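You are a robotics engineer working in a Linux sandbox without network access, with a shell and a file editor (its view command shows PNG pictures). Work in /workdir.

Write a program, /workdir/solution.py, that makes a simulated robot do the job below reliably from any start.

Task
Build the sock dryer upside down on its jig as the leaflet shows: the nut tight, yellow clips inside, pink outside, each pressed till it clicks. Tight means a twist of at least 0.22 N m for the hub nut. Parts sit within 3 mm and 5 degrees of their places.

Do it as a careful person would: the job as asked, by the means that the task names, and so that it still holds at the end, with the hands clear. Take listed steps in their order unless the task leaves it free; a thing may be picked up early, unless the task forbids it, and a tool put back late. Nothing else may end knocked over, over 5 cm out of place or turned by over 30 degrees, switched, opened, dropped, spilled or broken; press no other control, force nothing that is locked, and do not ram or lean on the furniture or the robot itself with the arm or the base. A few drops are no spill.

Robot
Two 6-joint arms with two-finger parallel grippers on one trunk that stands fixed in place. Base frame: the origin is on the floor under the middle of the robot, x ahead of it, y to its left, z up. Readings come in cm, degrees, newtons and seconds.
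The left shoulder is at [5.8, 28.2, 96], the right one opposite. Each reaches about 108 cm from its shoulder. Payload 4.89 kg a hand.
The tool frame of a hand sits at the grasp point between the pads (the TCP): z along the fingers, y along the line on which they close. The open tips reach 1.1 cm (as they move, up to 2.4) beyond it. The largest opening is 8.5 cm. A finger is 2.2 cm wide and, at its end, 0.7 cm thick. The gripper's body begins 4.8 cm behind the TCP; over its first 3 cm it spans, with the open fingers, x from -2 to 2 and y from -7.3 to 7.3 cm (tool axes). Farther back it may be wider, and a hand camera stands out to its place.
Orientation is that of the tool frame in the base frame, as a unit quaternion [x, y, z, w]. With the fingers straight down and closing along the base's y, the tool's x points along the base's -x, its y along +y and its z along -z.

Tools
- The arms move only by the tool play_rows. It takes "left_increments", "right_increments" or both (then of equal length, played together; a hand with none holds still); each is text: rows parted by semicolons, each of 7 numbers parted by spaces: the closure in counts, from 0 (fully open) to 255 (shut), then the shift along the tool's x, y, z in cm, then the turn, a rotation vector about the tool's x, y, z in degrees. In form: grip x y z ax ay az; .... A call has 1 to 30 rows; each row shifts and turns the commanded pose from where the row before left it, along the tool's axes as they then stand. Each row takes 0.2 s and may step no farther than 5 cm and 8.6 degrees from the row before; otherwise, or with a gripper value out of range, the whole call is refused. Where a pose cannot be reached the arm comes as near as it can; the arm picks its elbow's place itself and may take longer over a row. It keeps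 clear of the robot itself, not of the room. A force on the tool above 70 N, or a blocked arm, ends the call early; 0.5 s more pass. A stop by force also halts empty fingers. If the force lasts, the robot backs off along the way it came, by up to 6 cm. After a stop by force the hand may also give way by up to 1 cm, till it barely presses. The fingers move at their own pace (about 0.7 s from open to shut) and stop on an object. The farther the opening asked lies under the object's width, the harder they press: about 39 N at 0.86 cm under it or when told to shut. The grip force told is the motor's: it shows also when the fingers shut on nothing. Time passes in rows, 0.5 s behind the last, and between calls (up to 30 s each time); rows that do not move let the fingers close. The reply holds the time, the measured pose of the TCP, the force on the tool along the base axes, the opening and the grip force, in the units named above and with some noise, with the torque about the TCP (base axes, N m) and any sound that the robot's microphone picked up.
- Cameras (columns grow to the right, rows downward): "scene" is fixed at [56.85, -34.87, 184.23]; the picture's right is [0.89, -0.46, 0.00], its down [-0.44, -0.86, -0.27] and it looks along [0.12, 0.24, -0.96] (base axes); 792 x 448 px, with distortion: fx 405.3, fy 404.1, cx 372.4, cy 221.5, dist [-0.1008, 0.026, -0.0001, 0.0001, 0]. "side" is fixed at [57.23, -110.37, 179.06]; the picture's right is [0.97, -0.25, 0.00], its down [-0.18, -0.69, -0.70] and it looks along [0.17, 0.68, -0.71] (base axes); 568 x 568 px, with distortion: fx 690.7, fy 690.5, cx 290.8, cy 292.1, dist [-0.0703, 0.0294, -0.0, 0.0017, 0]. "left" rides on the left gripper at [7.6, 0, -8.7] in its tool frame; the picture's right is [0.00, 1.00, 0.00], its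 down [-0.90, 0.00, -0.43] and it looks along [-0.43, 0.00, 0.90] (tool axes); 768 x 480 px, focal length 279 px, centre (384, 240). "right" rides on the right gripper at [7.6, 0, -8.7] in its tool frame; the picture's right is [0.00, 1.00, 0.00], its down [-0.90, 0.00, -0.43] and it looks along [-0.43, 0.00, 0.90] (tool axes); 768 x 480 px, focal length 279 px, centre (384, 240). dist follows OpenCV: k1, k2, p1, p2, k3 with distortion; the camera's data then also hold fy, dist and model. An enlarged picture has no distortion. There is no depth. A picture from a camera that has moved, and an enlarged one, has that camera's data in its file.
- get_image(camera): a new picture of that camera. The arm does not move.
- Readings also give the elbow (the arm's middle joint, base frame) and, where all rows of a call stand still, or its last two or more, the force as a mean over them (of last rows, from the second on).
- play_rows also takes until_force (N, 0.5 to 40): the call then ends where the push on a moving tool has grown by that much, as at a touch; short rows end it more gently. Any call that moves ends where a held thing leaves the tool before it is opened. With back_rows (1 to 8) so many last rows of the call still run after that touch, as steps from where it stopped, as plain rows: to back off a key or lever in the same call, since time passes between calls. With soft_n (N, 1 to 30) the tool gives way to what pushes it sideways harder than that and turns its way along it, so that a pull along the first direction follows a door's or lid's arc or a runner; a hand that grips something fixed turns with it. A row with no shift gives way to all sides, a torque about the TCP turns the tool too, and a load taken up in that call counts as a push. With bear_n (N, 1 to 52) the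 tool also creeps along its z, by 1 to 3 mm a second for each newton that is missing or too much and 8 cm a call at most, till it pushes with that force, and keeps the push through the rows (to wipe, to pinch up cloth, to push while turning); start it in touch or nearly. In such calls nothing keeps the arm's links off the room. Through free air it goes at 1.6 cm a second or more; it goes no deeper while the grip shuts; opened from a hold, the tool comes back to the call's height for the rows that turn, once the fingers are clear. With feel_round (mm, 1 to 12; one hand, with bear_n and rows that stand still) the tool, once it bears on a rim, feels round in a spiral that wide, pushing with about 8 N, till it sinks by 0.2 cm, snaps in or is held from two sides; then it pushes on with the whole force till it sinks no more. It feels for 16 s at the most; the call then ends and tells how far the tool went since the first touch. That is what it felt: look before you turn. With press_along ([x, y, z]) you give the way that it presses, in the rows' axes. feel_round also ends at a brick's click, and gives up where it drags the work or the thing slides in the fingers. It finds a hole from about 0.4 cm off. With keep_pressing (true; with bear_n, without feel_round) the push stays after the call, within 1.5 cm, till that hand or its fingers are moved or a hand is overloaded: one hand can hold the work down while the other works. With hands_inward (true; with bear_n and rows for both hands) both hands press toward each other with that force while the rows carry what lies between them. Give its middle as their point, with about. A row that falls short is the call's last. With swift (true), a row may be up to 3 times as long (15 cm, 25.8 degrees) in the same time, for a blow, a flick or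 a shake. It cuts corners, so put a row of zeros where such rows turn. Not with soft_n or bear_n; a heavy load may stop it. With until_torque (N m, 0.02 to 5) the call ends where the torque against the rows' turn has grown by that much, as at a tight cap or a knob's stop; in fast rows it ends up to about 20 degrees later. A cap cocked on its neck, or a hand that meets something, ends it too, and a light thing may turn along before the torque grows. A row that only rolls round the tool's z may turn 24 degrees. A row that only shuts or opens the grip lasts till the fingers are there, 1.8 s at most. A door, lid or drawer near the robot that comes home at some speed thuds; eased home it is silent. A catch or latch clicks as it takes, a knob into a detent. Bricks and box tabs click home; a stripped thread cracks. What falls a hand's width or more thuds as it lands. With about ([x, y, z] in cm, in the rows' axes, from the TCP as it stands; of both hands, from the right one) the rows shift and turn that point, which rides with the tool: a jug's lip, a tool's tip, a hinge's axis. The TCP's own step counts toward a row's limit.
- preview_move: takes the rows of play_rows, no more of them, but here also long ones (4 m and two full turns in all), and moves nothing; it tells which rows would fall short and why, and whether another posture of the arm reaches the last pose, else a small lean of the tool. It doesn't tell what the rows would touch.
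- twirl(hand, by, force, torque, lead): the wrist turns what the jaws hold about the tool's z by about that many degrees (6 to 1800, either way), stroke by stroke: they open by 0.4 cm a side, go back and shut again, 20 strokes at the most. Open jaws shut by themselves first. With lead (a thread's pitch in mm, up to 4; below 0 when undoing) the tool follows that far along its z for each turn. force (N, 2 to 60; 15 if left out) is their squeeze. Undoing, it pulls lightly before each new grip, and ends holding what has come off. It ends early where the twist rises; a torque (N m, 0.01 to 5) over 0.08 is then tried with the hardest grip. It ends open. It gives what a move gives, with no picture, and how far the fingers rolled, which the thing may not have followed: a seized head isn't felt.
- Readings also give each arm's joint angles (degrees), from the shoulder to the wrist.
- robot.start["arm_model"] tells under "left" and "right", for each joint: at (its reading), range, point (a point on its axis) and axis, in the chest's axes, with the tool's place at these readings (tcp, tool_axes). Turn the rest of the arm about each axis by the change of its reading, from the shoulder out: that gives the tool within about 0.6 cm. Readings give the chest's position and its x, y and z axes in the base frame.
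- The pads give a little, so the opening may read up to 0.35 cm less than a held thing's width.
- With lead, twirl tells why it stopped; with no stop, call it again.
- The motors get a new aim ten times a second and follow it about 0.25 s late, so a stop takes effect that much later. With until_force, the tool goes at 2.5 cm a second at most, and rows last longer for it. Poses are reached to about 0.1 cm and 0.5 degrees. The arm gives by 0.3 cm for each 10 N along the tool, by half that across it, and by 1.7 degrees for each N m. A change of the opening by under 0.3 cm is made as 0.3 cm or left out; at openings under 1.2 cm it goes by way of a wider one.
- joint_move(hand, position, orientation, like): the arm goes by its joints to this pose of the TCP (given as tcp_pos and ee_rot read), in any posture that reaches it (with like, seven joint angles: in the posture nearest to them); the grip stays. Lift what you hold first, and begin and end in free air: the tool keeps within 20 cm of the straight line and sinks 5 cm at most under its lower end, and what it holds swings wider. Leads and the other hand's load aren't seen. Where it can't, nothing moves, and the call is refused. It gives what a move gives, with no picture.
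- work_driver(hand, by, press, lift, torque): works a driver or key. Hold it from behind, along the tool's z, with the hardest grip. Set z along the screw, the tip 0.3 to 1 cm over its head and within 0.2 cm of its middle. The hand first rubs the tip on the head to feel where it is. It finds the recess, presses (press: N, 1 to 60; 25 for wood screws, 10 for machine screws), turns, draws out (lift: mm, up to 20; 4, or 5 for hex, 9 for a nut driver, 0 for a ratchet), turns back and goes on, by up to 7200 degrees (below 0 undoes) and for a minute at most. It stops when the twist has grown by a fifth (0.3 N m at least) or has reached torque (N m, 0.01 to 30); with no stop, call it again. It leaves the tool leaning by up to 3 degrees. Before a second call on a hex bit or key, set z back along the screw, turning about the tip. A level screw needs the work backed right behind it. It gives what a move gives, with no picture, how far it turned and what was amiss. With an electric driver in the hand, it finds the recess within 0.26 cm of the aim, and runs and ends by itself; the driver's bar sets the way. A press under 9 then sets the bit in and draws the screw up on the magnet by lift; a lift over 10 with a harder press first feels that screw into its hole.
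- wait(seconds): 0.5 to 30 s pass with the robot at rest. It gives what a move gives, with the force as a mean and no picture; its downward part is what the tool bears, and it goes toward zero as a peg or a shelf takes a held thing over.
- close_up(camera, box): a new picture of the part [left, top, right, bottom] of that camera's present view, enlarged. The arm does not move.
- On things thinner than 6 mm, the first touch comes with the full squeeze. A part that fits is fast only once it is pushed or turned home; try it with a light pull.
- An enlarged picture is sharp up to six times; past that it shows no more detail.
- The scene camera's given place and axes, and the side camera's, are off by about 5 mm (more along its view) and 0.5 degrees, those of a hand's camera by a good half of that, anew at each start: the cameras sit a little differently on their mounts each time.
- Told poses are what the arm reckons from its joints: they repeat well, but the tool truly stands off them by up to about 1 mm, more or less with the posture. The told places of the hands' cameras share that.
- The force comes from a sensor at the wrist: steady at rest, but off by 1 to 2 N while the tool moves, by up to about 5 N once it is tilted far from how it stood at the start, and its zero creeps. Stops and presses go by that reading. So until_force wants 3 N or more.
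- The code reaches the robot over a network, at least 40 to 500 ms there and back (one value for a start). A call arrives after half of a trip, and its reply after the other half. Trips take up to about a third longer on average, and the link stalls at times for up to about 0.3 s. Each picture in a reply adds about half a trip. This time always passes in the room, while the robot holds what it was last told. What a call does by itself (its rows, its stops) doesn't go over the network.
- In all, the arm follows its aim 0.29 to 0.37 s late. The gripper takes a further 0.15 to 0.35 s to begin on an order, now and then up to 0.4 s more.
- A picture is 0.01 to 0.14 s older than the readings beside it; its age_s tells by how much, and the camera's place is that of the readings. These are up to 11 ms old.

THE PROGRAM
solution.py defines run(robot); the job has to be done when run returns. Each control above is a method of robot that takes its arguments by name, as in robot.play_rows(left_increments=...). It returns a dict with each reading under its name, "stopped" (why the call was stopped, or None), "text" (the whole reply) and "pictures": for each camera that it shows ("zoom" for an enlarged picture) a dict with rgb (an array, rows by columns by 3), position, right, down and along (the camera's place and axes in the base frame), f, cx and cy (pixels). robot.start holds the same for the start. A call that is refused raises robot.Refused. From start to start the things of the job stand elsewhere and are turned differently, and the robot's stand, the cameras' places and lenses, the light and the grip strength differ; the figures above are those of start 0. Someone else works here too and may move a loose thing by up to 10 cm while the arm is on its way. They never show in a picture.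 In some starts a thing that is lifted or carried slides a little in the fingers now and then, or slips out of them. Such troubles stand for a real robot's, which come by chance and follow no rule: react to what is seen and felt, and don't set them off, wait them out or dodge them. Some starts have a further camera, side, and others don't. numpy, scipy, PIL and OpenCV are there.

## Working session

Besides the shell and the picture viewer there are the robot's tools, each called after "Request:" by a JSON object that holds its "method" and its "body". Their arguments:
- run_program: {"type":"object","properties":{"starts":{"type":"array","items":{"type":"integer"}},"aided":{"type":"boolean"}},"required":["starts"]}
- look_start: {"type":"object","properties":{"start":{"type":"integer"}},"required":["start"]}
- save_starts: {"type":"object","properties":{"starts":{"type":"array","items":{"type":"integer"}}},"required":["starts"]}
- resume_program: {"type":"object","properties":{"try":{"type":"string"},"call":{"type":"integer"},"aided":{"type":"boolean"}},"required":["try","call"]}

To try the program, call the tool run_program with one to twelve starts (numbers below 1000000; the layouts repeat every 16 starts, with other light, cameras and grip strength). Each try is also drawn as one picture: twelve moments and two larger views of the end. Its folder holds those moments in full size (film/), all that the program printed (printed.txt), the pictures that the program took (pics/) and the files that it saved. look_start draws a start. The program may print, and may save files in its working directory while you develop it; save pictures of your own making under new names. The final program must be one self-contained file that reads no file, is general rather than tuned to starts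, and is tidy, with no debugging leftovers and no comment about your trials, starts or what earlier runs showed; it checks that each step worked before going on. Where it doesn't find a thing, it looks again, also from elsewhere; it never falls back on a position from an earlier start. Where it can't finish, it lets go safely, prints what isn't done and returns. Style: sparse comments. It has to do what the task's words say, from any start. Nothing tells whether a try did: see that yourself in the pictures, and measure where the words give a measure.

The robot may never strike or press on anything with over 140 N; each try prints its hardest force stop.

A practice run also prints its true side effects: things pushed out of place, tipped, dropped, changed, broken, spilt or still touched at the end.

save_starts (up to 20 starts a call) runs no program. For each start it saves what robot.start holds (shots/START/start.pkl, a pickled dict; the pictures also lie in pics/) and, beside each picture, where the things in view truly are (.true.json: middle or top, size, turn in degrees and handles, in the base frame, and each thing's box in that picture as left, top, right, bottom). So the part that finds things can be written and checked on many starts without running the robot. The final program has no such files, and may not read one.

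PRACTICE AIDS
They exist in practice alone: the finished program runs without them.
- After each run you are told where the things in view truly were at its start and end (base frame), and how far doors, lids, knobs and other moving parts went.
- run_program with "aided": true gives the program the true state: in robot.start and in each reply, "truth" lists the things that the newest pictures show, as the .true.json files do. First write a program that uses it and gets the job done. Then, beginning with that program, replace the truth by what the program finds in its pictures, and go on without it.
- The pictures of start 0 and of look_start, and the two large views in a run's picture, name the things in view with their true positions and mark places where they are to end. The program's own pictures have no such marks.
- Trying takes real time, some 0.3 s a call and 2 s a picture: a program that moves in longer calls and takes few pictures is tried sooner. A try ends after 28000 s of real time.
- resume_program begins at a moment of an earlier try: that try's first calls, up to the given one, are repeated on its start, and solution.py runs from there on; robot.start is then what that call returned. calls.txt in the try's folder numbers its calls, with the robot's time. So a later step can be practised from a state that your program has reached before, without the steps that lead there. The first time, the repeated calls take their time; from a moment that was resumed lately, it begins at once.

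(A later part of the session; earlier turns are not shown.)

```bash
cd /workdir; cat src/g_job.py
```

```text
# ---------------------------------------------------------------- the job

NUT_TORQUE, NUT_PITCH = 0.38, 0.2
PRESS_LIMIT = 52.0
OFF_SLOT, OFF_RIB = 1.15, 0.25
MEETING = "meeting"


class Job(Lookout):
    def __init__(self, robot):
        super().__init__(robot)
        self.tight = self.fumbled = False
        self.swings, self.straight_with = [], 0
        self.tried, self.doubts = [], []

    # ---- picking up and putting down

    def choose(self, parts, goals):
        options = []
        for part in parts:
            for hand in self.hands:
                cost, grip, goal = best_grip(self.room(part), hand.side, part, goals[hand.side])
                options.append((cost + 1.5 * hand.is_at_rest(), part, hand, grip, goal))
        return min(options, key=lambda option: option[0])

    def goals(self, hand, part, spokes):
        if part.kind == "arm" and lean_of(part.pose) > 45:
            return [(place, MEETING) for place in self.meetings(part, hand.sign)]
        return [(seat, spoke) for spoke in spokes for seat in self.seats(part.kind, hand.jig, spoke)]

    def plan(self, parts, spokes):
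        """The part, hand, grip and goal for the plainest move into place, or else to a stand on the way there."""
        part, kind = parts[0], parts[0].kind
        goals = {hand.side: self.goals(hand, part, spokes) for hand in self.hands}
        cost, *choice = self.choose(parts, goals)
        for in_holes in (kind in SOCKET_AT, False):
            if cost == np.inf:
                places = self.free_holes(part) if in_holes else self.free_table(part, part.resting())
                goals = dict.fromkeys(goals, stepping_stones(self.room(part), part, places, goals))
                cost, *choice = self.choose(parts, goals)
        dbg("plan", kind, cost, choice[1].side, choice[2] is not None and (choice[2][:3, 3], choice[2][:3, 0], choice[2][:3, 2], choice[3][0][:3, 3], choice[3][1]))
        return choice if cost < np.inf else None

    def next_move(self, kind, spokes):
        """Plans for a part that has fallen, if it can be had, or else for the others."""
        if not self.loose(kind):
            self.find_again(kind)
        others = [part for part in self.loose(kind) if not part.fallen]
        for part in self.loose(kind):
            if part.fallen:
                fumbled, self.fumbled = self.fumbled, False
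                move = self.plan([part], spokes)
                if (fumbled or not move) and kind != "nut" and self.dislodge(part):
                    raise Trouble(f"the {NAME[kind]} lay awkwardly and must be laid down anew")
                if move:
                    return move
        if others and kind not in SOCKET_AT:
            others = [min(others, key=lambda part: (part.middle()[1] > 0, part.middle()[0]))]
            self.locate(others[0])
        move = others and self.plan(others, spokes)
        if not move:
            self.puzzles += 1
            self.lose((others or self.loose(kind))[0])
            raise Trouble(f"no grip for the {NAME[kind]}")
        return move

    def hover(self, hand, part, grip):
        hand.opening = OPENING[part.kind]
        self.go(hand, raised(part.pose @ grip, HOVER[part.kind]))

    def reach_down(self, hand, T, kind):
        hand.move(raised(T, HOVER[kind] - 0.5))
        hand.move(T, until_force=5)
        if distance(hand.pose, T) > 0.35:
            raise Trouble(f"the fingers met something by the {NAME[kind]}")

    def pinch(self, hand, kind):
        hand.set_opening(SHUT)
        if not -0.4 < hand.width - HELD_WIDTH[kind] < 0.9:
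            raise Trouble(f"the fingers missed the {NAME[kind]}")

    def take(self, hand, part):
        """Shuts the fingers, which draws the part to their middle and lays its faces against the pads."""
        self.pinch(hand, part.kind)
        held = inv(hand.pose) @ part.pose
        x, _, z = apply(inv(part.pose), hand.contact()[:3, 3])
        at = apply(held, (x, 0, 0.6) if part.kind == "arm" else (0, 0, z))
        face = max(np.vstack([held[:3, :3].T, -held[:3, :3].T]), key=lambda normal: normal[1])
        turn = np.degrees(np.cross(face, (0, 1, 0))) * (part.kind != "nut")
        hand.part, hand.held = part, pose(at * (1, 0, 1), turn) @ shifted(held, -at)

    def pick(self, hand, part, grip):
        self.hover(hand, part, grip)
        self.measure(hand, part, (0.8,) + FINE)
        try:
            self.reach_down(hand, part.pose @ grip, part.kind)
            if not part.fallen:
                self.measure(hand, part)
            self.take(hand, part)
        except Trouble:
            self.fumbled = part.fallen
            self.lose(part)
            raise
        if not hand.rise(1.5, step=0.75):
            raise Trouble(f"the {NAME[part.kind]} didn't come up")
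        if part.kind not in SOCKET_AT:
            self.check_held(hand)

    def roomy_way(self, room, ways):
        """The first new way (pose, opening, step) that leaves room for a hand, or else the least tight, with that hand."""
        best, widest = None, -0.4
        for T, opening, step in ways:
            if any(np.linalg.norm(step - other_step) < 0.1 and (step.any() or is_near(T, other, 0.6, 11))
                   for other, other_step in self.tried):
                continue
            path = [shifted(T, share * step) for share in np.linspace(0, 1, 5 if step.any() else 1)]
            first = self.nearest_hand(T[:3, 3])
            for hand in (first, self.other(first)):
                gap = min(room.clearance(hand.side, at, hand_balls(opening)) for at in path)
                if gap > widest and all(reaches(hand.side, at) and reaches(hand.side, raised(at, 8.5), 0.3) for at in path):
                    best, widest = (hand, T, opening, step), gap
            if widest > 0.05:
                break
        dbg("roomy", widest)
        return best

    def dislodge(self, part):
        """Lifts or rakes out a part that lies too tightly for a proper grip. Returns whether there was a way."""
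        room = self.room(part)
        means = [tight_pinches(room, part), rakes(room, part)]
        way = self.roomy_way(room, itertools.chain(*means[::-1 if len(self.tried) % 2 else 1]))
        if not way:
            return False
        hand, T, opening, step = way
        hand.opening = opening
        self.tried.append((T, step))
        dbg("rake" if step.any() else "lift_out", hand.side, step, hand.opening, (inv(part.pose) @ T)[:3])
        self.go(hand, raised(T, 4))
        hand.move(raised(T, 2.5), settle=1)
        hand.move(T, until_force=5)
        if step.any():
            hand.move(shifted(hand.pose, step), step=0.5, until_force=6)
            hand.move(shifted(hand.pose, -0.3 * step / np.linalg.norm(step)))
            hand.rise(4, step=1.5)
            part.pose = shifted(part.pose, step / 2)
            self.lose(part)
        else:
            hand.set_opening(max(SHUT, opening - 2.2))
            hand.part, hand.held = part, inv(hand.pose) @ part.pose
            hand.rise(1.5, step=0.75)
            hand.opening = SHUT
            hand.rise(7, step=1.5)
        return True

    def check_held(self, hand):
        point = apply(hand.pose @ hand.held, (3, 0, 0.6) if hand.part.kind == "arm" else (0, 0, 2))
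        has_slid = self.measure_held(hand, [hand.look(point, 12)])
        if hand.part.kind == "nut" and (has_slid or lean_of(hand.part.pose) > 4):
            raise Trouble("the nut sits askew in the fingers")

    def let_go(self, hand, kind):
        hand.part = None
        hand.set_opening(OPENING[kind])
        hand.rise(HOVER[kind], step=1.5, settle=1)

    def offset(self, hand, place):
        """How far the held part is from a place, along the base axes."""
        if hand.is_empty():
            raise Trouble(f"the {NAME[hand.part.kind]} slipped out")
        return (hand.pose @ hand.held)[:3, 3] - place[:3, 3]

    def spare_place(self, hand):
        """A free place on the table for what the hand holds, or None."""
        part = hand.part
        part.pose = hand.pose @ hand.held
        upright = part.kind in SOCKET_AT and lean_of(part.pose) < 45
        level = Part(part.kind, pose(turn=Rotation.align_vectors([UP], [-hand.pose[:3, 2]])[0].as_matrix()) @ part.pose)
        resting = np.eye(4) if upright else level.resting()
        lowest = apply(resting @ inv(hand.held), fingertips(part.kind))[:, 2].min()
        places = self.free_table(part, raised(resting, max(0.0, 0.15 - lowest)))
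        cost, goal = best_goal(self.room(part), hand.side, part, inv(hand.held), [(place, None) for place in places])
        return goal[0] if cost < np.inf else None

    def put_down(self, hand, place):
        part = hand.part
        self.go(hand, raised(place, 2) @ inv(hand.held))
        hand.move(raised(place, -0.2) @ inv(hand.held), until_force=4)
        part.pose, part.fallen = place, lean_of(place) > 45
        self.let_go(hand, part.kind)

    def lower_into(self, hand, seat, rim):
        """Lowers the held part past a rim, feeling round where it catches. Returns whether it went in."""
        for height in (rim + 0.5, rim + 0.25):
            hand.move(raised(seat, height) @ inv(hand.held), settle=1)
        dbg("off", self.offset(hand, seat))
        hand.free_force, hand.heard = hand.force, ""
        hand.move(raised(seat, -0.3) @ inv(hand.held), step=0.2, until_force=6)
        dbg("off", self.offset(hand, seat))
        for radius in (0.07, 0.13, 0.2, 0.3):
            height = self.offset(hand, seat)[2]
            if height < 0.3:
                break
            if radius > 0.15 and hand.part.kind in SOCKET_AT:
                hand.play([hand.pose] * 2, bear_n=6, feel_round=4, press_along=hand.downward())
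            else:
                middle = raised(seat, height) @ inv(hand.held)
                if height < rim - 0.08:
                    middle[:2, 3] = hand.pose[:2, 3] + hand.push()[:2] / STIFFNESS[:2]
                circle = [shifted(middle, radius * heading(angle)) for angle in range(0, 390, 30)]
                hand.play(circle + [middle] * 2, bear_n=4, press_along=hand.downward())
            dbg("stir", radius, self.offset(hand, seat))
        return self.offset(hand, seat)[2] < 0.45

    def insert(self, hand, place):
        """Brings a held arm or clip over its place, looks at both and lowers it in. Returns the place as seen."""
        kind = hand.part.kind
        for _ in range(3):
            seat = self.aim_arm(hand, place) if kind == "arm" else self.aim_clip(hand, place)
            if self.lower_into(hand, seat, HUB_TOP - RIB_TOP if kind == "arm" else PEG_LENGTH):
                return seat
            hand.rise(1)
        raise Trouble(f"the {NAME[kind]} doesn't go into its place")

    # ---- arms

    def add_arm(self):
        part, hand, grip, (place, spoke) = self.next_move("arm", [spoke for spoke in SPOKES if spoke not in self.built("arm")])
        self.pick(hand, part, grip)
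        if spoke is None:
            return self.put_down(hand, place)
        if spoke == MEETING:
            return self.hand_over(hand, place)
        part.pose = seat = self.insert(hand, place)
        part.fallen = False
        self.let_go(hand, "arm")
        self.measure(hand, part, (0.8,) + FINE)
        dbg("seated", (inv(seat) @ part.pose)[:3, 3], turn_between(seat, part.pose))
        if distance(part.pose, seat) > 0.3:
            raise self.lose(part)
        part.pose, part.spoke = self.jig @ inv(hand.jig) @ part.pose, spoke

    def aim_arm(self, hand, place):
        self.go(hand, raised(place, 2.6) @ inv(hand.held))
        views = [hand.look(), hand.look(apply(place, (0.5, 0, 1.5)), 8)]
        self.measure_held(hand, views)
        return self.measure_jig(hand, views) @ inv(hand.jig) @ place

    def hand_over(self, giver, place):
        """Passes an arm to the other hand, which lays it down a quarter turn nearer to upright."""
        part, taker = giver.part, self.other(giver)
        self.go(giver, place @ inv(giver.held))
        self.check_held(giver)
        giver.move(place @ inv(giver.held), settle=1)
        part.pose = taker.jig @ inv(giver.jig) @ giver.pose @ giver.held
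        spot = 9.7 if inv(giver.held)[0, 3] < ARM_MIDDLE else 4.0
        frame = pose(apply(part.pose, (spot, 0, 0.6)), self.jig[:3, :3] @ rot((-45 * taker.sign, 0, 0)))
        grip = frame @ pinch(0, -0.4, "arm", 0, 0)
        taker.opening = OPENING["arm"] + 0.6
        self.travel(taker, grip @ flat(0, 0, -9))
        taker.move(grip @ flat(0, 0, -2.5))
        taker.move(grip, until_force=5)
        try:
            self.take(taker, part)
        except Trouble:
            taker.set_opening(OPENING["arm"])
            taker.move(grip @ flat(0, 0, -9))
            raise
        giver.part = None
        giver.set_opening(OPENING["arm"])
        giver.move(giver.pose @ flat(0, 0, -9), step=1.5)
        self.park(giver)
        self.check_held(taker)
        place = self.spare_place(taker)
        if place is None:
            raise Trouble("no free place for the arm")
        self.put_down(taker, place)

    # ---- the nut

    def add_nut(self):
        part, hand, grip, (place, spoke) = self.next_move("nut", [0])
        self.pick(hand, part, grip)
        if spoke is None:
            return self.put_down(hand, place)
        self.go(hand, raised(place, 2.8) @ inv(hand.held))
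        self.check_held(hand)
        for height in (1.9, 1.6):
            hand.move(raised(place, height) @ inv(hand.held), settle=1)
        hand.move(raised(place, 0.6) @ inv(hand.held), step=0.2, until_force=4)
        dbg("off", self.offset(hand, place))
        part.pose, hand.part = shifted(place, self.offset(hand, place)), None
        self.twirl(hand, 400)
        part.spoke, part.fallen = 0, False
        self.let_go(hand, "nut")

    def twirl(self, hand, by):
        """Runs the nut down. Returns whether the twist rose."""
        hand.read(self.robot.twirl(hand=hand.side, by=by, lead=10 * NUT_PITCH, force=15, torque=0.08))
        hand.opening = OPENING["nut"]
        return "rose" in hand.text

    def turn_nut(self):
        part = self.built("nut")[0]
        hand = min(self.hands, key=lambda hand: distance(hand.pose, part.pose))
        seat = self.seats("nut", hand.jig, 0)[0]
        upright = [grip for cost, grip in GRIPS["nut"] if cost == 0]
        grip = min(upright, key=lambda grip: abs(posture(hand.side, seat @ grip)[1] + 40))
        hand.opening = OPENING["nut"]
        self.go(hand, raised(seat @ grip, HOVER["nut"]))
        place, fit = fit_pose([hand.look(apply(seat, (0, 0, 1)), 10)], NUT_EDGES, raised(seat, part.pose[2, 3] - seat[2, 3]),
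                              (0.06, 0.06, 1, 1, 1, 0.05), (0.8,) + FINE)
        dbg("nut", fit.x, fit.share(), place[:3, 3] - seat[:3, 3], truth_of(self.robot, "nut", place))
        if fit.share() < 0.35:
            raise self.lose(part)
        part.pose, height = place, max(0.0, place[2, 3] - seat[2, 3])
        self.reach_down(hand, raised(seat @ grip, height), "nut")
        if height > 0.12 and not self.twirl(hand, 720):
            part.pose = raised(seat, max(0.0, height - 2 * NUT_PITCH))
        else:
            hand.move(seat @ grip, until_force=5)
            self.tighten(hand)
            part.pose = seat
        self.let_go(hand, "nut")

    def tighten(self, hand):
        """Turns on slowly with the hardest grip till the wrist feels the twist."""
        hand.wait()
        rest, peak, turned = hand.torque[2], 0.0, 0.0
        self.pinch(hand, "nut")
        while peak < NUT_TORQUE and posture(hand.side, hand.pose)[1] < ROLL_LIMIT - 20 and turned < 200:
            step = 4 if turned > 5 and peak < 0.08 else 2
            hand.play([hand.pose @ flat(0, 0, 0, step)])
            peak, turned = max(peak, hand.torque[2] - rest), turned + step
        dbg("tight", peak)
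        self.tight = peak > 0.32

    # ---- clips

    def add_clip(self, kind):
        spoke = max((spoke for spoke in SPOKES if spoke not in self.built(kind)),
                    key=lambda spoke: self.seats(kind, self.jig, spoke)[0][0, 3])
        part, hand, grip, (place, spoke) = self.next_move(kind, [spoke])
        self.pick(hand, part, grip)
        if lean_of(place) > 45:
            return self.put_down(hand, place)
        part.pose = self.insert(hand, place)
        part.fallen = False
        clicked = spoke is not None and self.press(hand)
        self.let_go(hand, kind)
        if clicked:
            part.spoke = spoke
        else:
            self.measure(hand, part)
        if spoke is not None and not clicked:
            part.spoke = spoke
            self.doubts.append(f"a {NAME[kind]} stands in its socket, but no click was heard")

    def aim_clip(self, hand, place):
        """Looks from a height at which nothing hides the clip's peg."""
        room = self.room(hand.part)
        for height in (2, 3.5, 5, 6.5):
            over = raised(place, height)
            sight = np.linspace(over[:3, 3], (over @ inv(hand.held) @ hand.mount())[:3, 3], 30)
            if room.gap(np.column_stack([sight, np.zeros(30)])) > 0.5:
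                break
        self.go(hand, over @ inv(hand.held))
        views = [hand.look(), hand.look(apply(over, (0, 0, 2.5)), 12)]
        self.measure_held(hand, [self.hide_parts(view, {hand.part.kind}, but=hand.part) for view in views][1:])
        return self.measure_hole(hand, [self.hide_parts(view, SOCKET_AT) for view in views], place)

    def press(self, hand):
        """Presses straight down, harder step by step, with a new grip if need be. Returns whether the clip clicked."""
        start = hand.pose
        for _ in range(3):
            while "snap" not in hand.heard and hand.push()[2] < PRESS_LIMIT and start[2, 3] - hand.pose[2, 3] < 0.8:
                side = 0.7 * hand.push()[:2] / STIFFNESS[:2]
                if not hand.play([shifted(hand.pose, (*side, -0.6 if hand.push()[2] < 10 else -0.3))] * 2):
                    break
            dbg("pressed", hand.push(), start[2, 3] - hand.pose[2, 3], hand.heard)
            hand.ease()
            if "snap" in hand.heard:
                return True
            hand.set_opening(OPENING[hand.part.kind])
            hand.move(start, settle=1)
            self.pinch(hand, hand.part.kind)
        return False

    # ---- lining up

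    def straighten(self):
        """Checks the dryer, and swings back the arm that the nut or a hand has dragged farthest out of line."""
        swings = self.measure_dryer()
        misses = {spoke: apply(inv(self.jig @ flat(0, 0, 0, spoke)) @ arm.pose, (SOCKET_AT["pink"], 0, 0))[1]
                  for spoke, arm in self.built("arm").items()}
        dbg("misses", np.array([misses[s] for s in SPOKES]))
        spoke = max(SPOKES, key=lambda spoke: max(abs(swings[spoke]) / OFF_SLOT, abs(misses[spoke]) / OFF_RIB))
        if abs(swings[spoke]) > OFF_SLOT or abs(misses[spoke]) > OFF_RIB:
            if len(self.swings) < 16:
                turn = -(swings[spoke] + np.degrees(misses[spoke] / SOCKET_AT["pink"])) / 2
                shortfalls = [wanted for other, wanted in self.swings + [(spoke, turn)] if other == spoke][1:]
                self.swings.append((spoke, turn))
                return self.swing(spoke, turn + np.clip(0.25 * np.sign(turn) + 0.7 * sum(shortfalls), -1.5, 1.5))
            if self.built("pink"):
                self.doubts.append(f"an arm is {abs(swings[spoke]):.1f} degrees out of line")
        self.swings, self.straight_with = [], self.built_count()

    def swing(self, spoke, turn):
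        """Turns an arm about its pin, by its outer part or by its pink clip."""
        arm = self.built("arm")[spoke]
        handle = self.built("pink").get(spoke, arm)
        room = self.room(handle)
        options = [(cost + awkwardness(room, hand.side, handle.pose @ grip, handle.kind) + 1.5 * hand.is_at_rest(), hand, grip)
                   for hand in self.hands for cost, grip in GRIPS[handle.kind]
                   if firm(handle.kind, grip) and (inv(arm.pose) @ handle.pose @ grip)[0, 3] > 8]
        cost, hand, grip = min(options, key=lambda option: option[0])
        if cost == np.inf:
            raise Trouble("no grip to line up an arm")
        self.hover(hand, handle, grip)
        place = hand.jig @ inv(self.jig) @ handle.pose
        self.reach_down(hand, place @ grip, handle.kind)
        self.pinch(hand, handle.kind)
        motion = arm.pose @ flat(0, 0, 0, turn) @ inv(arm.pose)
        hand.move(motion @ place @ grip, step=0.1, settle=2, until_force=12)
        for part in [arm] + [self.built(kind)[spoke] for kind in SOCKET_AT if spoke in self.built(kind)]:
            part.pose = motion @ part.pose
        self.let_go(hand, handle.kind)

    # ---- the whole job

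    def free(self, hand):
        """Sets down what the hand holds, however it sits in the fingers, and draws the hand clear."""
        hand.wait()
        part = hand.part
        if part and not hand.is_empty():
            place = self.spare_place(hand)
            if place is not None:
                self.go(hand, raised(place, 4) @ inv(hand.held))
            hand.rise(TABLE - 1.5 - apply(hand.pose @ hand.held, part.corners(0))[:, 2].min(), until_force=4)
        if part:
            part.pose, hand.part = hand.pose @ hand.held, None
            self.lose(part)
        if hand.opening == SHUT:
            hand.set_opening(max(hand.width + 1, 2.4))
        if hand.pose[2, 3] < TABLE + 9:
            hand.rise(4, step=1.5)

    def recover(self):
        """Frees the hands, and brings the list of loose parts up to date."""
        dropped = [hand.part.kind for hand in self.hands if hand.part]
        for hand in self.hands:
            self.free(hand)
        checkpoint(self)
        if self.tight:
            self.measure_dryer()
        for kind in dropped:
            self.find_again(kind)
        self.list_parts(self.scene())
        for kind in list(self.last_seen):
            if len(self.of_kind(kind)) < COUNT[kind]:
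                self.find_again(kind)
        self.last_seen.clear()

    def built_count(self):
        return sum(part.spoke is not None for part in self.parts)

    def steps_left(self):
        steps = [(self.blocks, "finding the jig and the clips", self.find_fixtures),
                 (len(self.built("arm")) == 6, "the arms", self.add_arm),
                 (self.built("nut"), "the hub nut", self.add_nut),
                 (self.tight, "tightening the nut", self.turn_nut),
                 (self.straight_with or self.built("yellow"), "lining up the arms", self.straighten),
                 (len(self.built("yellow")) == 6, "the yellow clips", lambda: self.add_clip("yellow")),
                 (len(self.built("pink")) == 6, "the pink clips", lambda: self.add_clip("pink")),
                 (self.straight_with == sum(COUNT.values()), "the last check", self.straighten)]
        return [(name, step) for done, name, step in steps if not done]

    def build(self):
        troubles = 0
        for _ in range(150):
            if not self.steps_left() or troubles > 19:
                break
            try:
                if troubles and self.blocks:
                    self.recover()
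                self.steps_left()[0][1]()
                troubles = 0
                checkpoint(self)
            except (Trouble, ValueError, self.robot.Refused) as trouble:
                print(f"Trouble: {trouble}.")
                dbg(traceback.format_exc()) if isinstance(trouble, ValueError) else 0
                dbg("TROUBLE", trouble)
                troubles += 1

    def finish(self):
        for hand in self.hands:
            try:
                self.free(hand)
                self.park(hand)
            except (Trouble, ValueError, self.robot.Refused) as trouble:
                print(f"Trouble: {trouble}.")
        missing = [name for name, _ in self.steps_left()] + self.doubts
        print("Not done: " + "; ".join(missing) + "." if missing else "The dryer is built.")
```

```bash
cd /workdir; cat src/d_room.py
```

```text
# ---------------------------------------------------------------- keeping clear

def box(T, middle, half, radius=0.0):
    """A box in the frame T, grown sideways by a radius."""
    return T @ pose(middle), half, radius


def slab(T, half, top, radius=0.0):
    return box(T, (0, 0, top - 2), (*half, 2), radius)


# Parts lying along x on a level top: a clip on a flat face or on a lever, an arm upright, on a side or on its back.
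CLIP_LYING = [flat(0, 0, height) @ pose(turn=(0, pitch, 0)) @ flat(0, 0, 0, roll)
              for height, pitch, rolls in ((CLIP_HALF, 90, (90, -90)), (1.22, 97.3, (0, 180))) for roll in rolls]
ARM_LYING = [flat(0, 0, height) @ pose(turn=(roll, 0, 0)) @ flat(0, 0, -0.6)
             for height, roll in ((0.6, 0), (0.7, 90), (0.7, -90), (0.8, 180))]


class Part:
    """An arm, the nut or a clip (kind "yellow" or "pink"); `spoke` tells where it is built in."""

    def __init__(self, kind, place):
        self.kind, self.pose, self.spoke, self.fallen = kind, place, None, False

    def middle(self):
        return apply(self.pose, {"arm": (ARM_MIDDLE, 0, 0.7), "nut": (0, 0, 1.2)}.get(self.kind, (0, 0, 3.4)))

    def along(self):
        return self.pose[:3, 0 if self.kind == "arm" else 2]

    def corners(self, margin):
        if self.kind == "arm":
            corners = [(x, y, z) for x in (ARM_START, ARM_END) for y in (-ARM_HALF, ARM_HALF) for z in (0, COLLAR_TOP)]
        elif self.kind == "nut":
            corners = rings((NUT_RADIUS, 0), (NUT_RADIUS, NUT_FLANGE), (KNOB_RADIUS, NUT_TOP))
        else:
            corners = [(i * half, k * CLIP_HALF, z) for half, z in ((0.4, 0), *CLIP_OUTLINE) for i in (1, -1) for k in (1, -1)]
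        return (np.array(corners)[:, None] + margin * np.vstack([np.eye(3), -np.eye(3)])).reshape(-1, 3)

    def surface(self):
        """Points along the long edges of an arm or a clip, in the base frame."""
        if self.kind == "arm":
            sections = list(itertools.product(np.linspace(ARM_START, ARM_END, 30), (-ARM_HALF, ARM_HALF), (0, ARM_TOP)))
        else:
            halves, heights = zip((0.25, 0), (0.6, PEG_LENGTH), *CLIP_OUTLINE)
            sections = [(i * np.interp(z, heights, halves), k * min(CLIP_HALF, 0.25 + z / 2), z)
                        for z in np.linspace(0, CLIP_TOP, 23) for i in (1, -1) for k in (1, -1)]
        return apply(self.pose, sections)

    def resting(self):
        """How the part would best be laid on the table, its middle over the origin."""
        if self.kind == "nut":
            return np.eye(4)
        middle, ways = (ARM_MIDDLE, ARM_LYING) if self.kind == "arm" else (CLIP_TOP / 2, CLIP_LYING)
        return flat(-middle, 0, 0) @ max(ways, key=lambda T: T[2, :3] @ self.pose[2, :3])

    def settle(self):
        """Gives a part that lies on a level top the height and the lean that this means."""
        under = self.pose @ inv(self.resting())
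        for top in TABLE + np.array([0, PLATE_TOP, BLOCK_TOP]):
            if lean_of(under) < 3 and abs(under[2, 3] - top) < 0.3:
                self.pose = flat(*under[:2, 3], top, yaw_of(under)) @ self.resting()

    def boxes(self):
        if self.kind == "arm":
            return [box(self.pose, (ARM_MIDDLE, 0, 0.7), (ARM_END - ARM_MIDDLE, ARM_HALF, 0.7))]
        if self.kind == "nut":
            return [box(self.pose, (0, 0, top / 2), (0, 0, top / 2), radius)
                    for top, radius in ((NUT_FLANGE, NUT_RADIUS), (NUT_TOP, KNOB_RADIUS))]
        return [box(self.pose, (0, 0, 2.7), (0.92, CLIP_HALF, 1.7)), box(self.pose, (0, 0, 5.6), (0.62, CLIP_HALF, 1.2))]

    def balls(self):
        if self.kind == "arm":
            return np.array([(x, 0, 0.7, 0.75) for x in np.linspace(0, 13, 14)])
        if self.kind == "nut":
            return np.array([(*at, 0.4) for at in rings((2.9, 0.4), count=16) + rings((1.5, 0.4), count=8)])
        return np.array([(0, 0, 0.3, 0.3)] + [(0, 0, z, 0.9) for z in (2, 3.3, 4.6, 5.9)])


def placed(T, balls):
    return np.column_stack([apply(T, balls[:, :3]), balls[:, 3]])


class Room:
    def __init__(self, boxes):
        self.turns = np.array([T[:3, :3] for T, _, _ in boxes])
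        self.middles = np.array([T[:3, 3] for T, _, _ in boxes])
        self.halves = np.array([half for _, half, _ in boxes], float)
        self.radii = np.array([radius for _, _, radius in boxes])

    def gaps(self, balls):
        local = (balls[None, :, :3] - self.middles[:, None]) @ self.turns
        x, y, z = np.moveaxis(np.abs(local) - self.halves[:, None], -1, 0)
        side = np.hypot(np.maximum(x, 0), np.maximum(y, 0)) + np.minimum(np.maximum(x, y), 0) - self.radii[:, None]
        away = np.hypot(np.maximum(side, 0), np.maximum(z, 0)) + np.minimum(np.maximum(side, z), 0)
        return away.min(0) - balls[:, 3]

    def gap(self, balls):
        return float(self.gaps(balls).min())

    def admits(self, part):
        """Whether a part can be where it seems to be. A peg may be in a hole, and an arm in a slot of the hub."""
        points = part.surface()
        body, slack = (points, 1.2) if part.kind == "arm" else (points[4 * 4:], 0.6)
        return points[:, 2].min() > TABLE - 0.4 and self.gap(np.column_stack([body, np.zeros(len(body))])) > -slack

    def clearance(self, side, T, balls):
        """The gap round a tool pose, for balls in the tool frame and the wrist."""
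        wrist = np.column_stack([posture(side, T)[2], np.full(3, 6.5)])
        return self.gap(np.vstack([placed(T, balls), wrist]))

    def nothing_between(self, T, opening):
        """Whether the fingers can shut at a tool pose without catching anything of the room."""
        tip = finger_reach(opening)
        between = [(x, y, tip - back, 0) for x in (-1, -0.5, 0, 0.5, 1) for back in (0.05, 0.6, 1.5)
                   for y in np.linspace(0.15 - opening / 2, opening / 2 - 0.15, 7)]
        return self.gap(placed(T, np.array(between))) > 0

    def route(self, side, start, goal, balls, margin=1.2):
        """Waypoints of a low way that keeps clear."""
        ends = [self.clearance(side, T, balls) for T in (start, goal)]
        level, best = max(start[2, 3], goal[2, 3]), (-np.inf, None)
        for lift, back in ((0, 0), (1.5, 0), (3, 0), (5, 0), (6.5, 0), (8, 0), (3, 8), (8, 8), (12, 0), (8, 16), (16, 16)):
            tops = [within_reach(side, shifted(T, (-back, 0, level + lift - T[2, 3]))) for T in (start, goal)]
            stops = [start] + [T for T, end in zip(tops, (start, goal)) if distance(T, end) > 0.3] + [goal]
            spare = np.inf
            for a, b in zip(stops, stops[1:]):
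                for T in line(side, a, b, 1.2):
                    need = min(margin, *(gap - 0.15 + 0.1 * np.hypot(*(T - end)[:2, 3])
                                         for gap, end in zip(ends, (start, goal))))
                    spare = min(spare, self.clearance(side, T, balls) - need)
            if spare >= 0:
                return stops[1:]
            best = max(best, (spare, stops[1:]), key=lambda entry: entry[0])
        if best[0] < -margin / 2:
            raise Trouble("no clear way for the hand")
        return best[1]


# ---------------------------------------------------------------- grips

HOVER = {"arm": 3.0, "nut": 3.5, "yellow": 4.8, "pink": 4.8}
OPENING = {"arm": 2.4, "nut": 5.2, "yellow": 2.8, "pink": 2.8}
HELD_WIDTH = {"arm": 2 * ARM_HALF, "nut": 2 * KNOB_RADIUS, "yellow": 2 * CLIP_HALF, "pink": 2 * CLIP_HALF}


def tip_corners(width, opening):
    """The fingertips' outer corners, as far out as they come while they shut from an opening to a width."""
    return [(i * FINGER_HALF, k * (opening / 2 + TIP_THICKNESS), finger_reach(width)) for i in (1, -1) for k in (1, -1)]


def fingertips(kind):
    return tip_corners(HELD_WIDTH[kind], OPENING[kind])


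def pinch(x, floor, kind, yaw, tilt, roll=0.0):
    """A grip at x on a part's axis, with the lowest corner of the fingertips at the height `floor`."""
    T = tool((0, 0, 0), yaw, tilt, roll)
    contact = apply(T, (0, 0, finger_reach(HELD_WIDTH[kind]) - 0.6))
    return shifted(T, (x - contact[0], -contact[1], floor - apply(T, fingertips(kind))[:, 2].min()))


def overlap(grip):
    """How much of a clip's length the pads cover."""
    x, _, z = apply(inv(grip), np.outer(np.arange(1.8, CLIP_TOP, 0.05), UP)).T
    return 0.05 * np.sum((np.abs(x) < FINGER_HALF) & (z < finger_reach(2 * CLIP_HALF) - 0.1))


def grips(kind):
    """Tool poses in a part's frame, each with a cost that grows the less plain the grip is."""
    if kind == "arm":
        spots = ((4.0, 0), (9.7, 1), (2.8, 1.5), (6.0, 1), (12.5, 2.5))
        return [(abs(tilt) / 10 + abs(roll) / 2 + extra + (yaw == 180) * 0.8, inv(T) @ pinch(x, 0.15, kind, yaw, tilt, roll))
                for T in ARM_LYING for x, extra in (spots if 45 > lean_of(T) else spots[:3]) for yaw in (0, 180)
                for tilt in (0, 10, -10, 20, -20, 30, -30, 40, -40) for roll in (0, 6, -6, 12, -12, 18, -18)]
    if kind == "nut":
        return [(tilt / 5, pinch(0, NUT_FLANGE + 0.15, kind, yaw, tilt))
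                for yaw in range(0, 360, 15) for tilt in (0, 10, 20, 30, 38, 45)]
    standing = [(abs(tilt - 10) / 8 + (tilt < 0), tool((0, 0, 5.8), yaw, tilt))
                for yaw in (0, 180) for tilt in range(-35, 36, 5)]
    lying = [(5 + extra + abs(tilt) / 30 + abs(roll) / 3, inv(T) @ pinch(x, 0.15, kind, yaw, tilt, roll))
             for T in CLIP_LYING for x, extra in ((3.8, 0), (2.8, 0.5), (4.8, 1.5)) for yaw in (0, 180)
             for tilt in (0, 15, -15, 30, -30, 42, 50, 57) for roll in (0, 6, -6, 12, -12)]
    return standing + [(cost + 2 * max(0.0, 1.3 - overlap(grip)), grip) for cost, grip in lying if overlap(grip) > 0.6]


def swept(T, opening, points):
    """Those of the points that the pads would meet along the line on which they close."""
    x, _, z = apply(inv(T), points).T
    return points[(np.abs(x) < FINGER_HALF - 0.15) & (z < finger_reach(opening) - 0.2)]


def tight_pinches(room, part):
    """Ways (pose, opening, no step), the plainest first, to lift an arm or a clip however it lies."""
    surface, middle, along = part.surface(), part.middle(), part.along()
    level = along if abs(along[2]) < 0.7 else part.pose[:3, 0]
    spots = np.arange(-6, 7, 1.5) if part.kind == "arm" else np.arange(-3.8, 4, 0.7)
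    ways = [(spot, skew) for spot in spots for skew in range(-36, 37, 12)] + [(0, skew) for skew in (80, 90, 100)]
    options = [(abs(spot) / 2 + min(abs(skew), 36) / 12 + abs(tilt) / 30 + abs(roll) / 10, spot, skew + flip, tilt, roll)
               for spot, skew in ways for flip in (0, 180) for tilt in range(-45, 46, 15) for roll in range(-27, 28, 9)]
    for depth, (_, spot, skew, tilt, roll) in itertools.product((0.42, 0.05), sorted(options)):
        at = middle + spot * along
        T = tool(at, bearing(level) + skew, tilt, roll)
        x, y, z = apply(inv(T), surface).T
        y = y[(np.abs(x) < FINGER_HALF + 0.3) & (z < 1.5)]
        width = np.ptp(y)
        if width < 2.45:
            T = T @ flat(0, (y.max() + y.min()) / 2, 0.3 - finger_reach(width))
            T = raised(T, at[2] - depth - apply(T, tip_corners(width, width + 0.7))[:, 2].min())
            touched = swept(T, width, surface) @ T[:3, 1]
            if len(touched) > 3 and np.ptp(touched) > max(0.4, width - 0.9) and room.nothing_between(T, width + 0.7):
                yield T, width + 0.7, np.zeros(3)


def ways_out(room, part):
    """Level steps by which a part can slide, those that leave the most room round it first."""
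    surface = part.surface()

    def gaps(step, height):
        return room.gaps(np.column_stack([surface + step + height * UP, np.zeros(len(surface))]))

    steps = [length * heading(yaw) for length in (2.5, 5) for yaw in range(0, 360, 10)]
    steps = [step for step in steps
             if min(gaps(share * step, 0.3).min() for share in (0.2, 0.4, 0.7, 1)) > min(0.0, gaps(0, 0.3).min()) - 0.1]
    return sorted(steps, key=lambda step: 0.02 * np.linalg.norm(step) - gaps(step, 0.8).mean())


def rakes(room, part):
    """Ways (pose, opening, step), the best first, in which one finger draws a part into the open, or both, shut, push it."""
    surface, itself = part.surface(), Room(part.boxes())
    options = sorted((abs(aside) + abs(tilt) / 20 + 2 * lift + extra, aside, tilt, flip, lift, opening)
                     for aside in (0, 0.45, -0.45, 0.9, -0.9) for tilt in range(-30, 31, 5) for flip in (90, -90)
                     for lift in (0, 0.35) for opening, extra in ((5.5, 0), (3.5, 0.4), (8, 0.5), (SHUT, 0.3)))
    for step in ways_out(room, part):
        way = step / np.linalg.norm(step)
        rear = surface[surface @ way < np.min(surface @ way) + 0.15]
        low = max(surface[:, 2].min() + 0.12, rear[:, 2].min() - 0.45)
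        for _, aside, tilt, flip, lift, opening in options:
            ahead = -TIP_THICKNESS if opening == SHUT else opening / 2
            T = tool(rear.mean(0) + (ahead - 0.45) * way, bearing(way) + flip, tilt) @ flat(aside, 0, -finger_reach(opening))
            T = raised(T, low + lift - apply(T, tip_corners(opening, opening))[:, 2].min())
            if len(swept(T, opening, rear)) and itself.gap(placed(T, hand_balls(opening))) > -0.05:
                yield T, opening, step


def firm(kind, grip):
    """Whether a grip will do for turning the nut or pressing a clip home."""
    if kind in SOCKET_AT:
        return abs(grip[1, 1]) > 0.99 and grip[2, 2] < -0.77 and grip[2, 3] > 5
    return kind == "arm" or grip[2, 2] < -0.995


GRIPS = {kind: sorted(grips(kind), key=lambda entry: entry[0]) for kind in OPENING}
```

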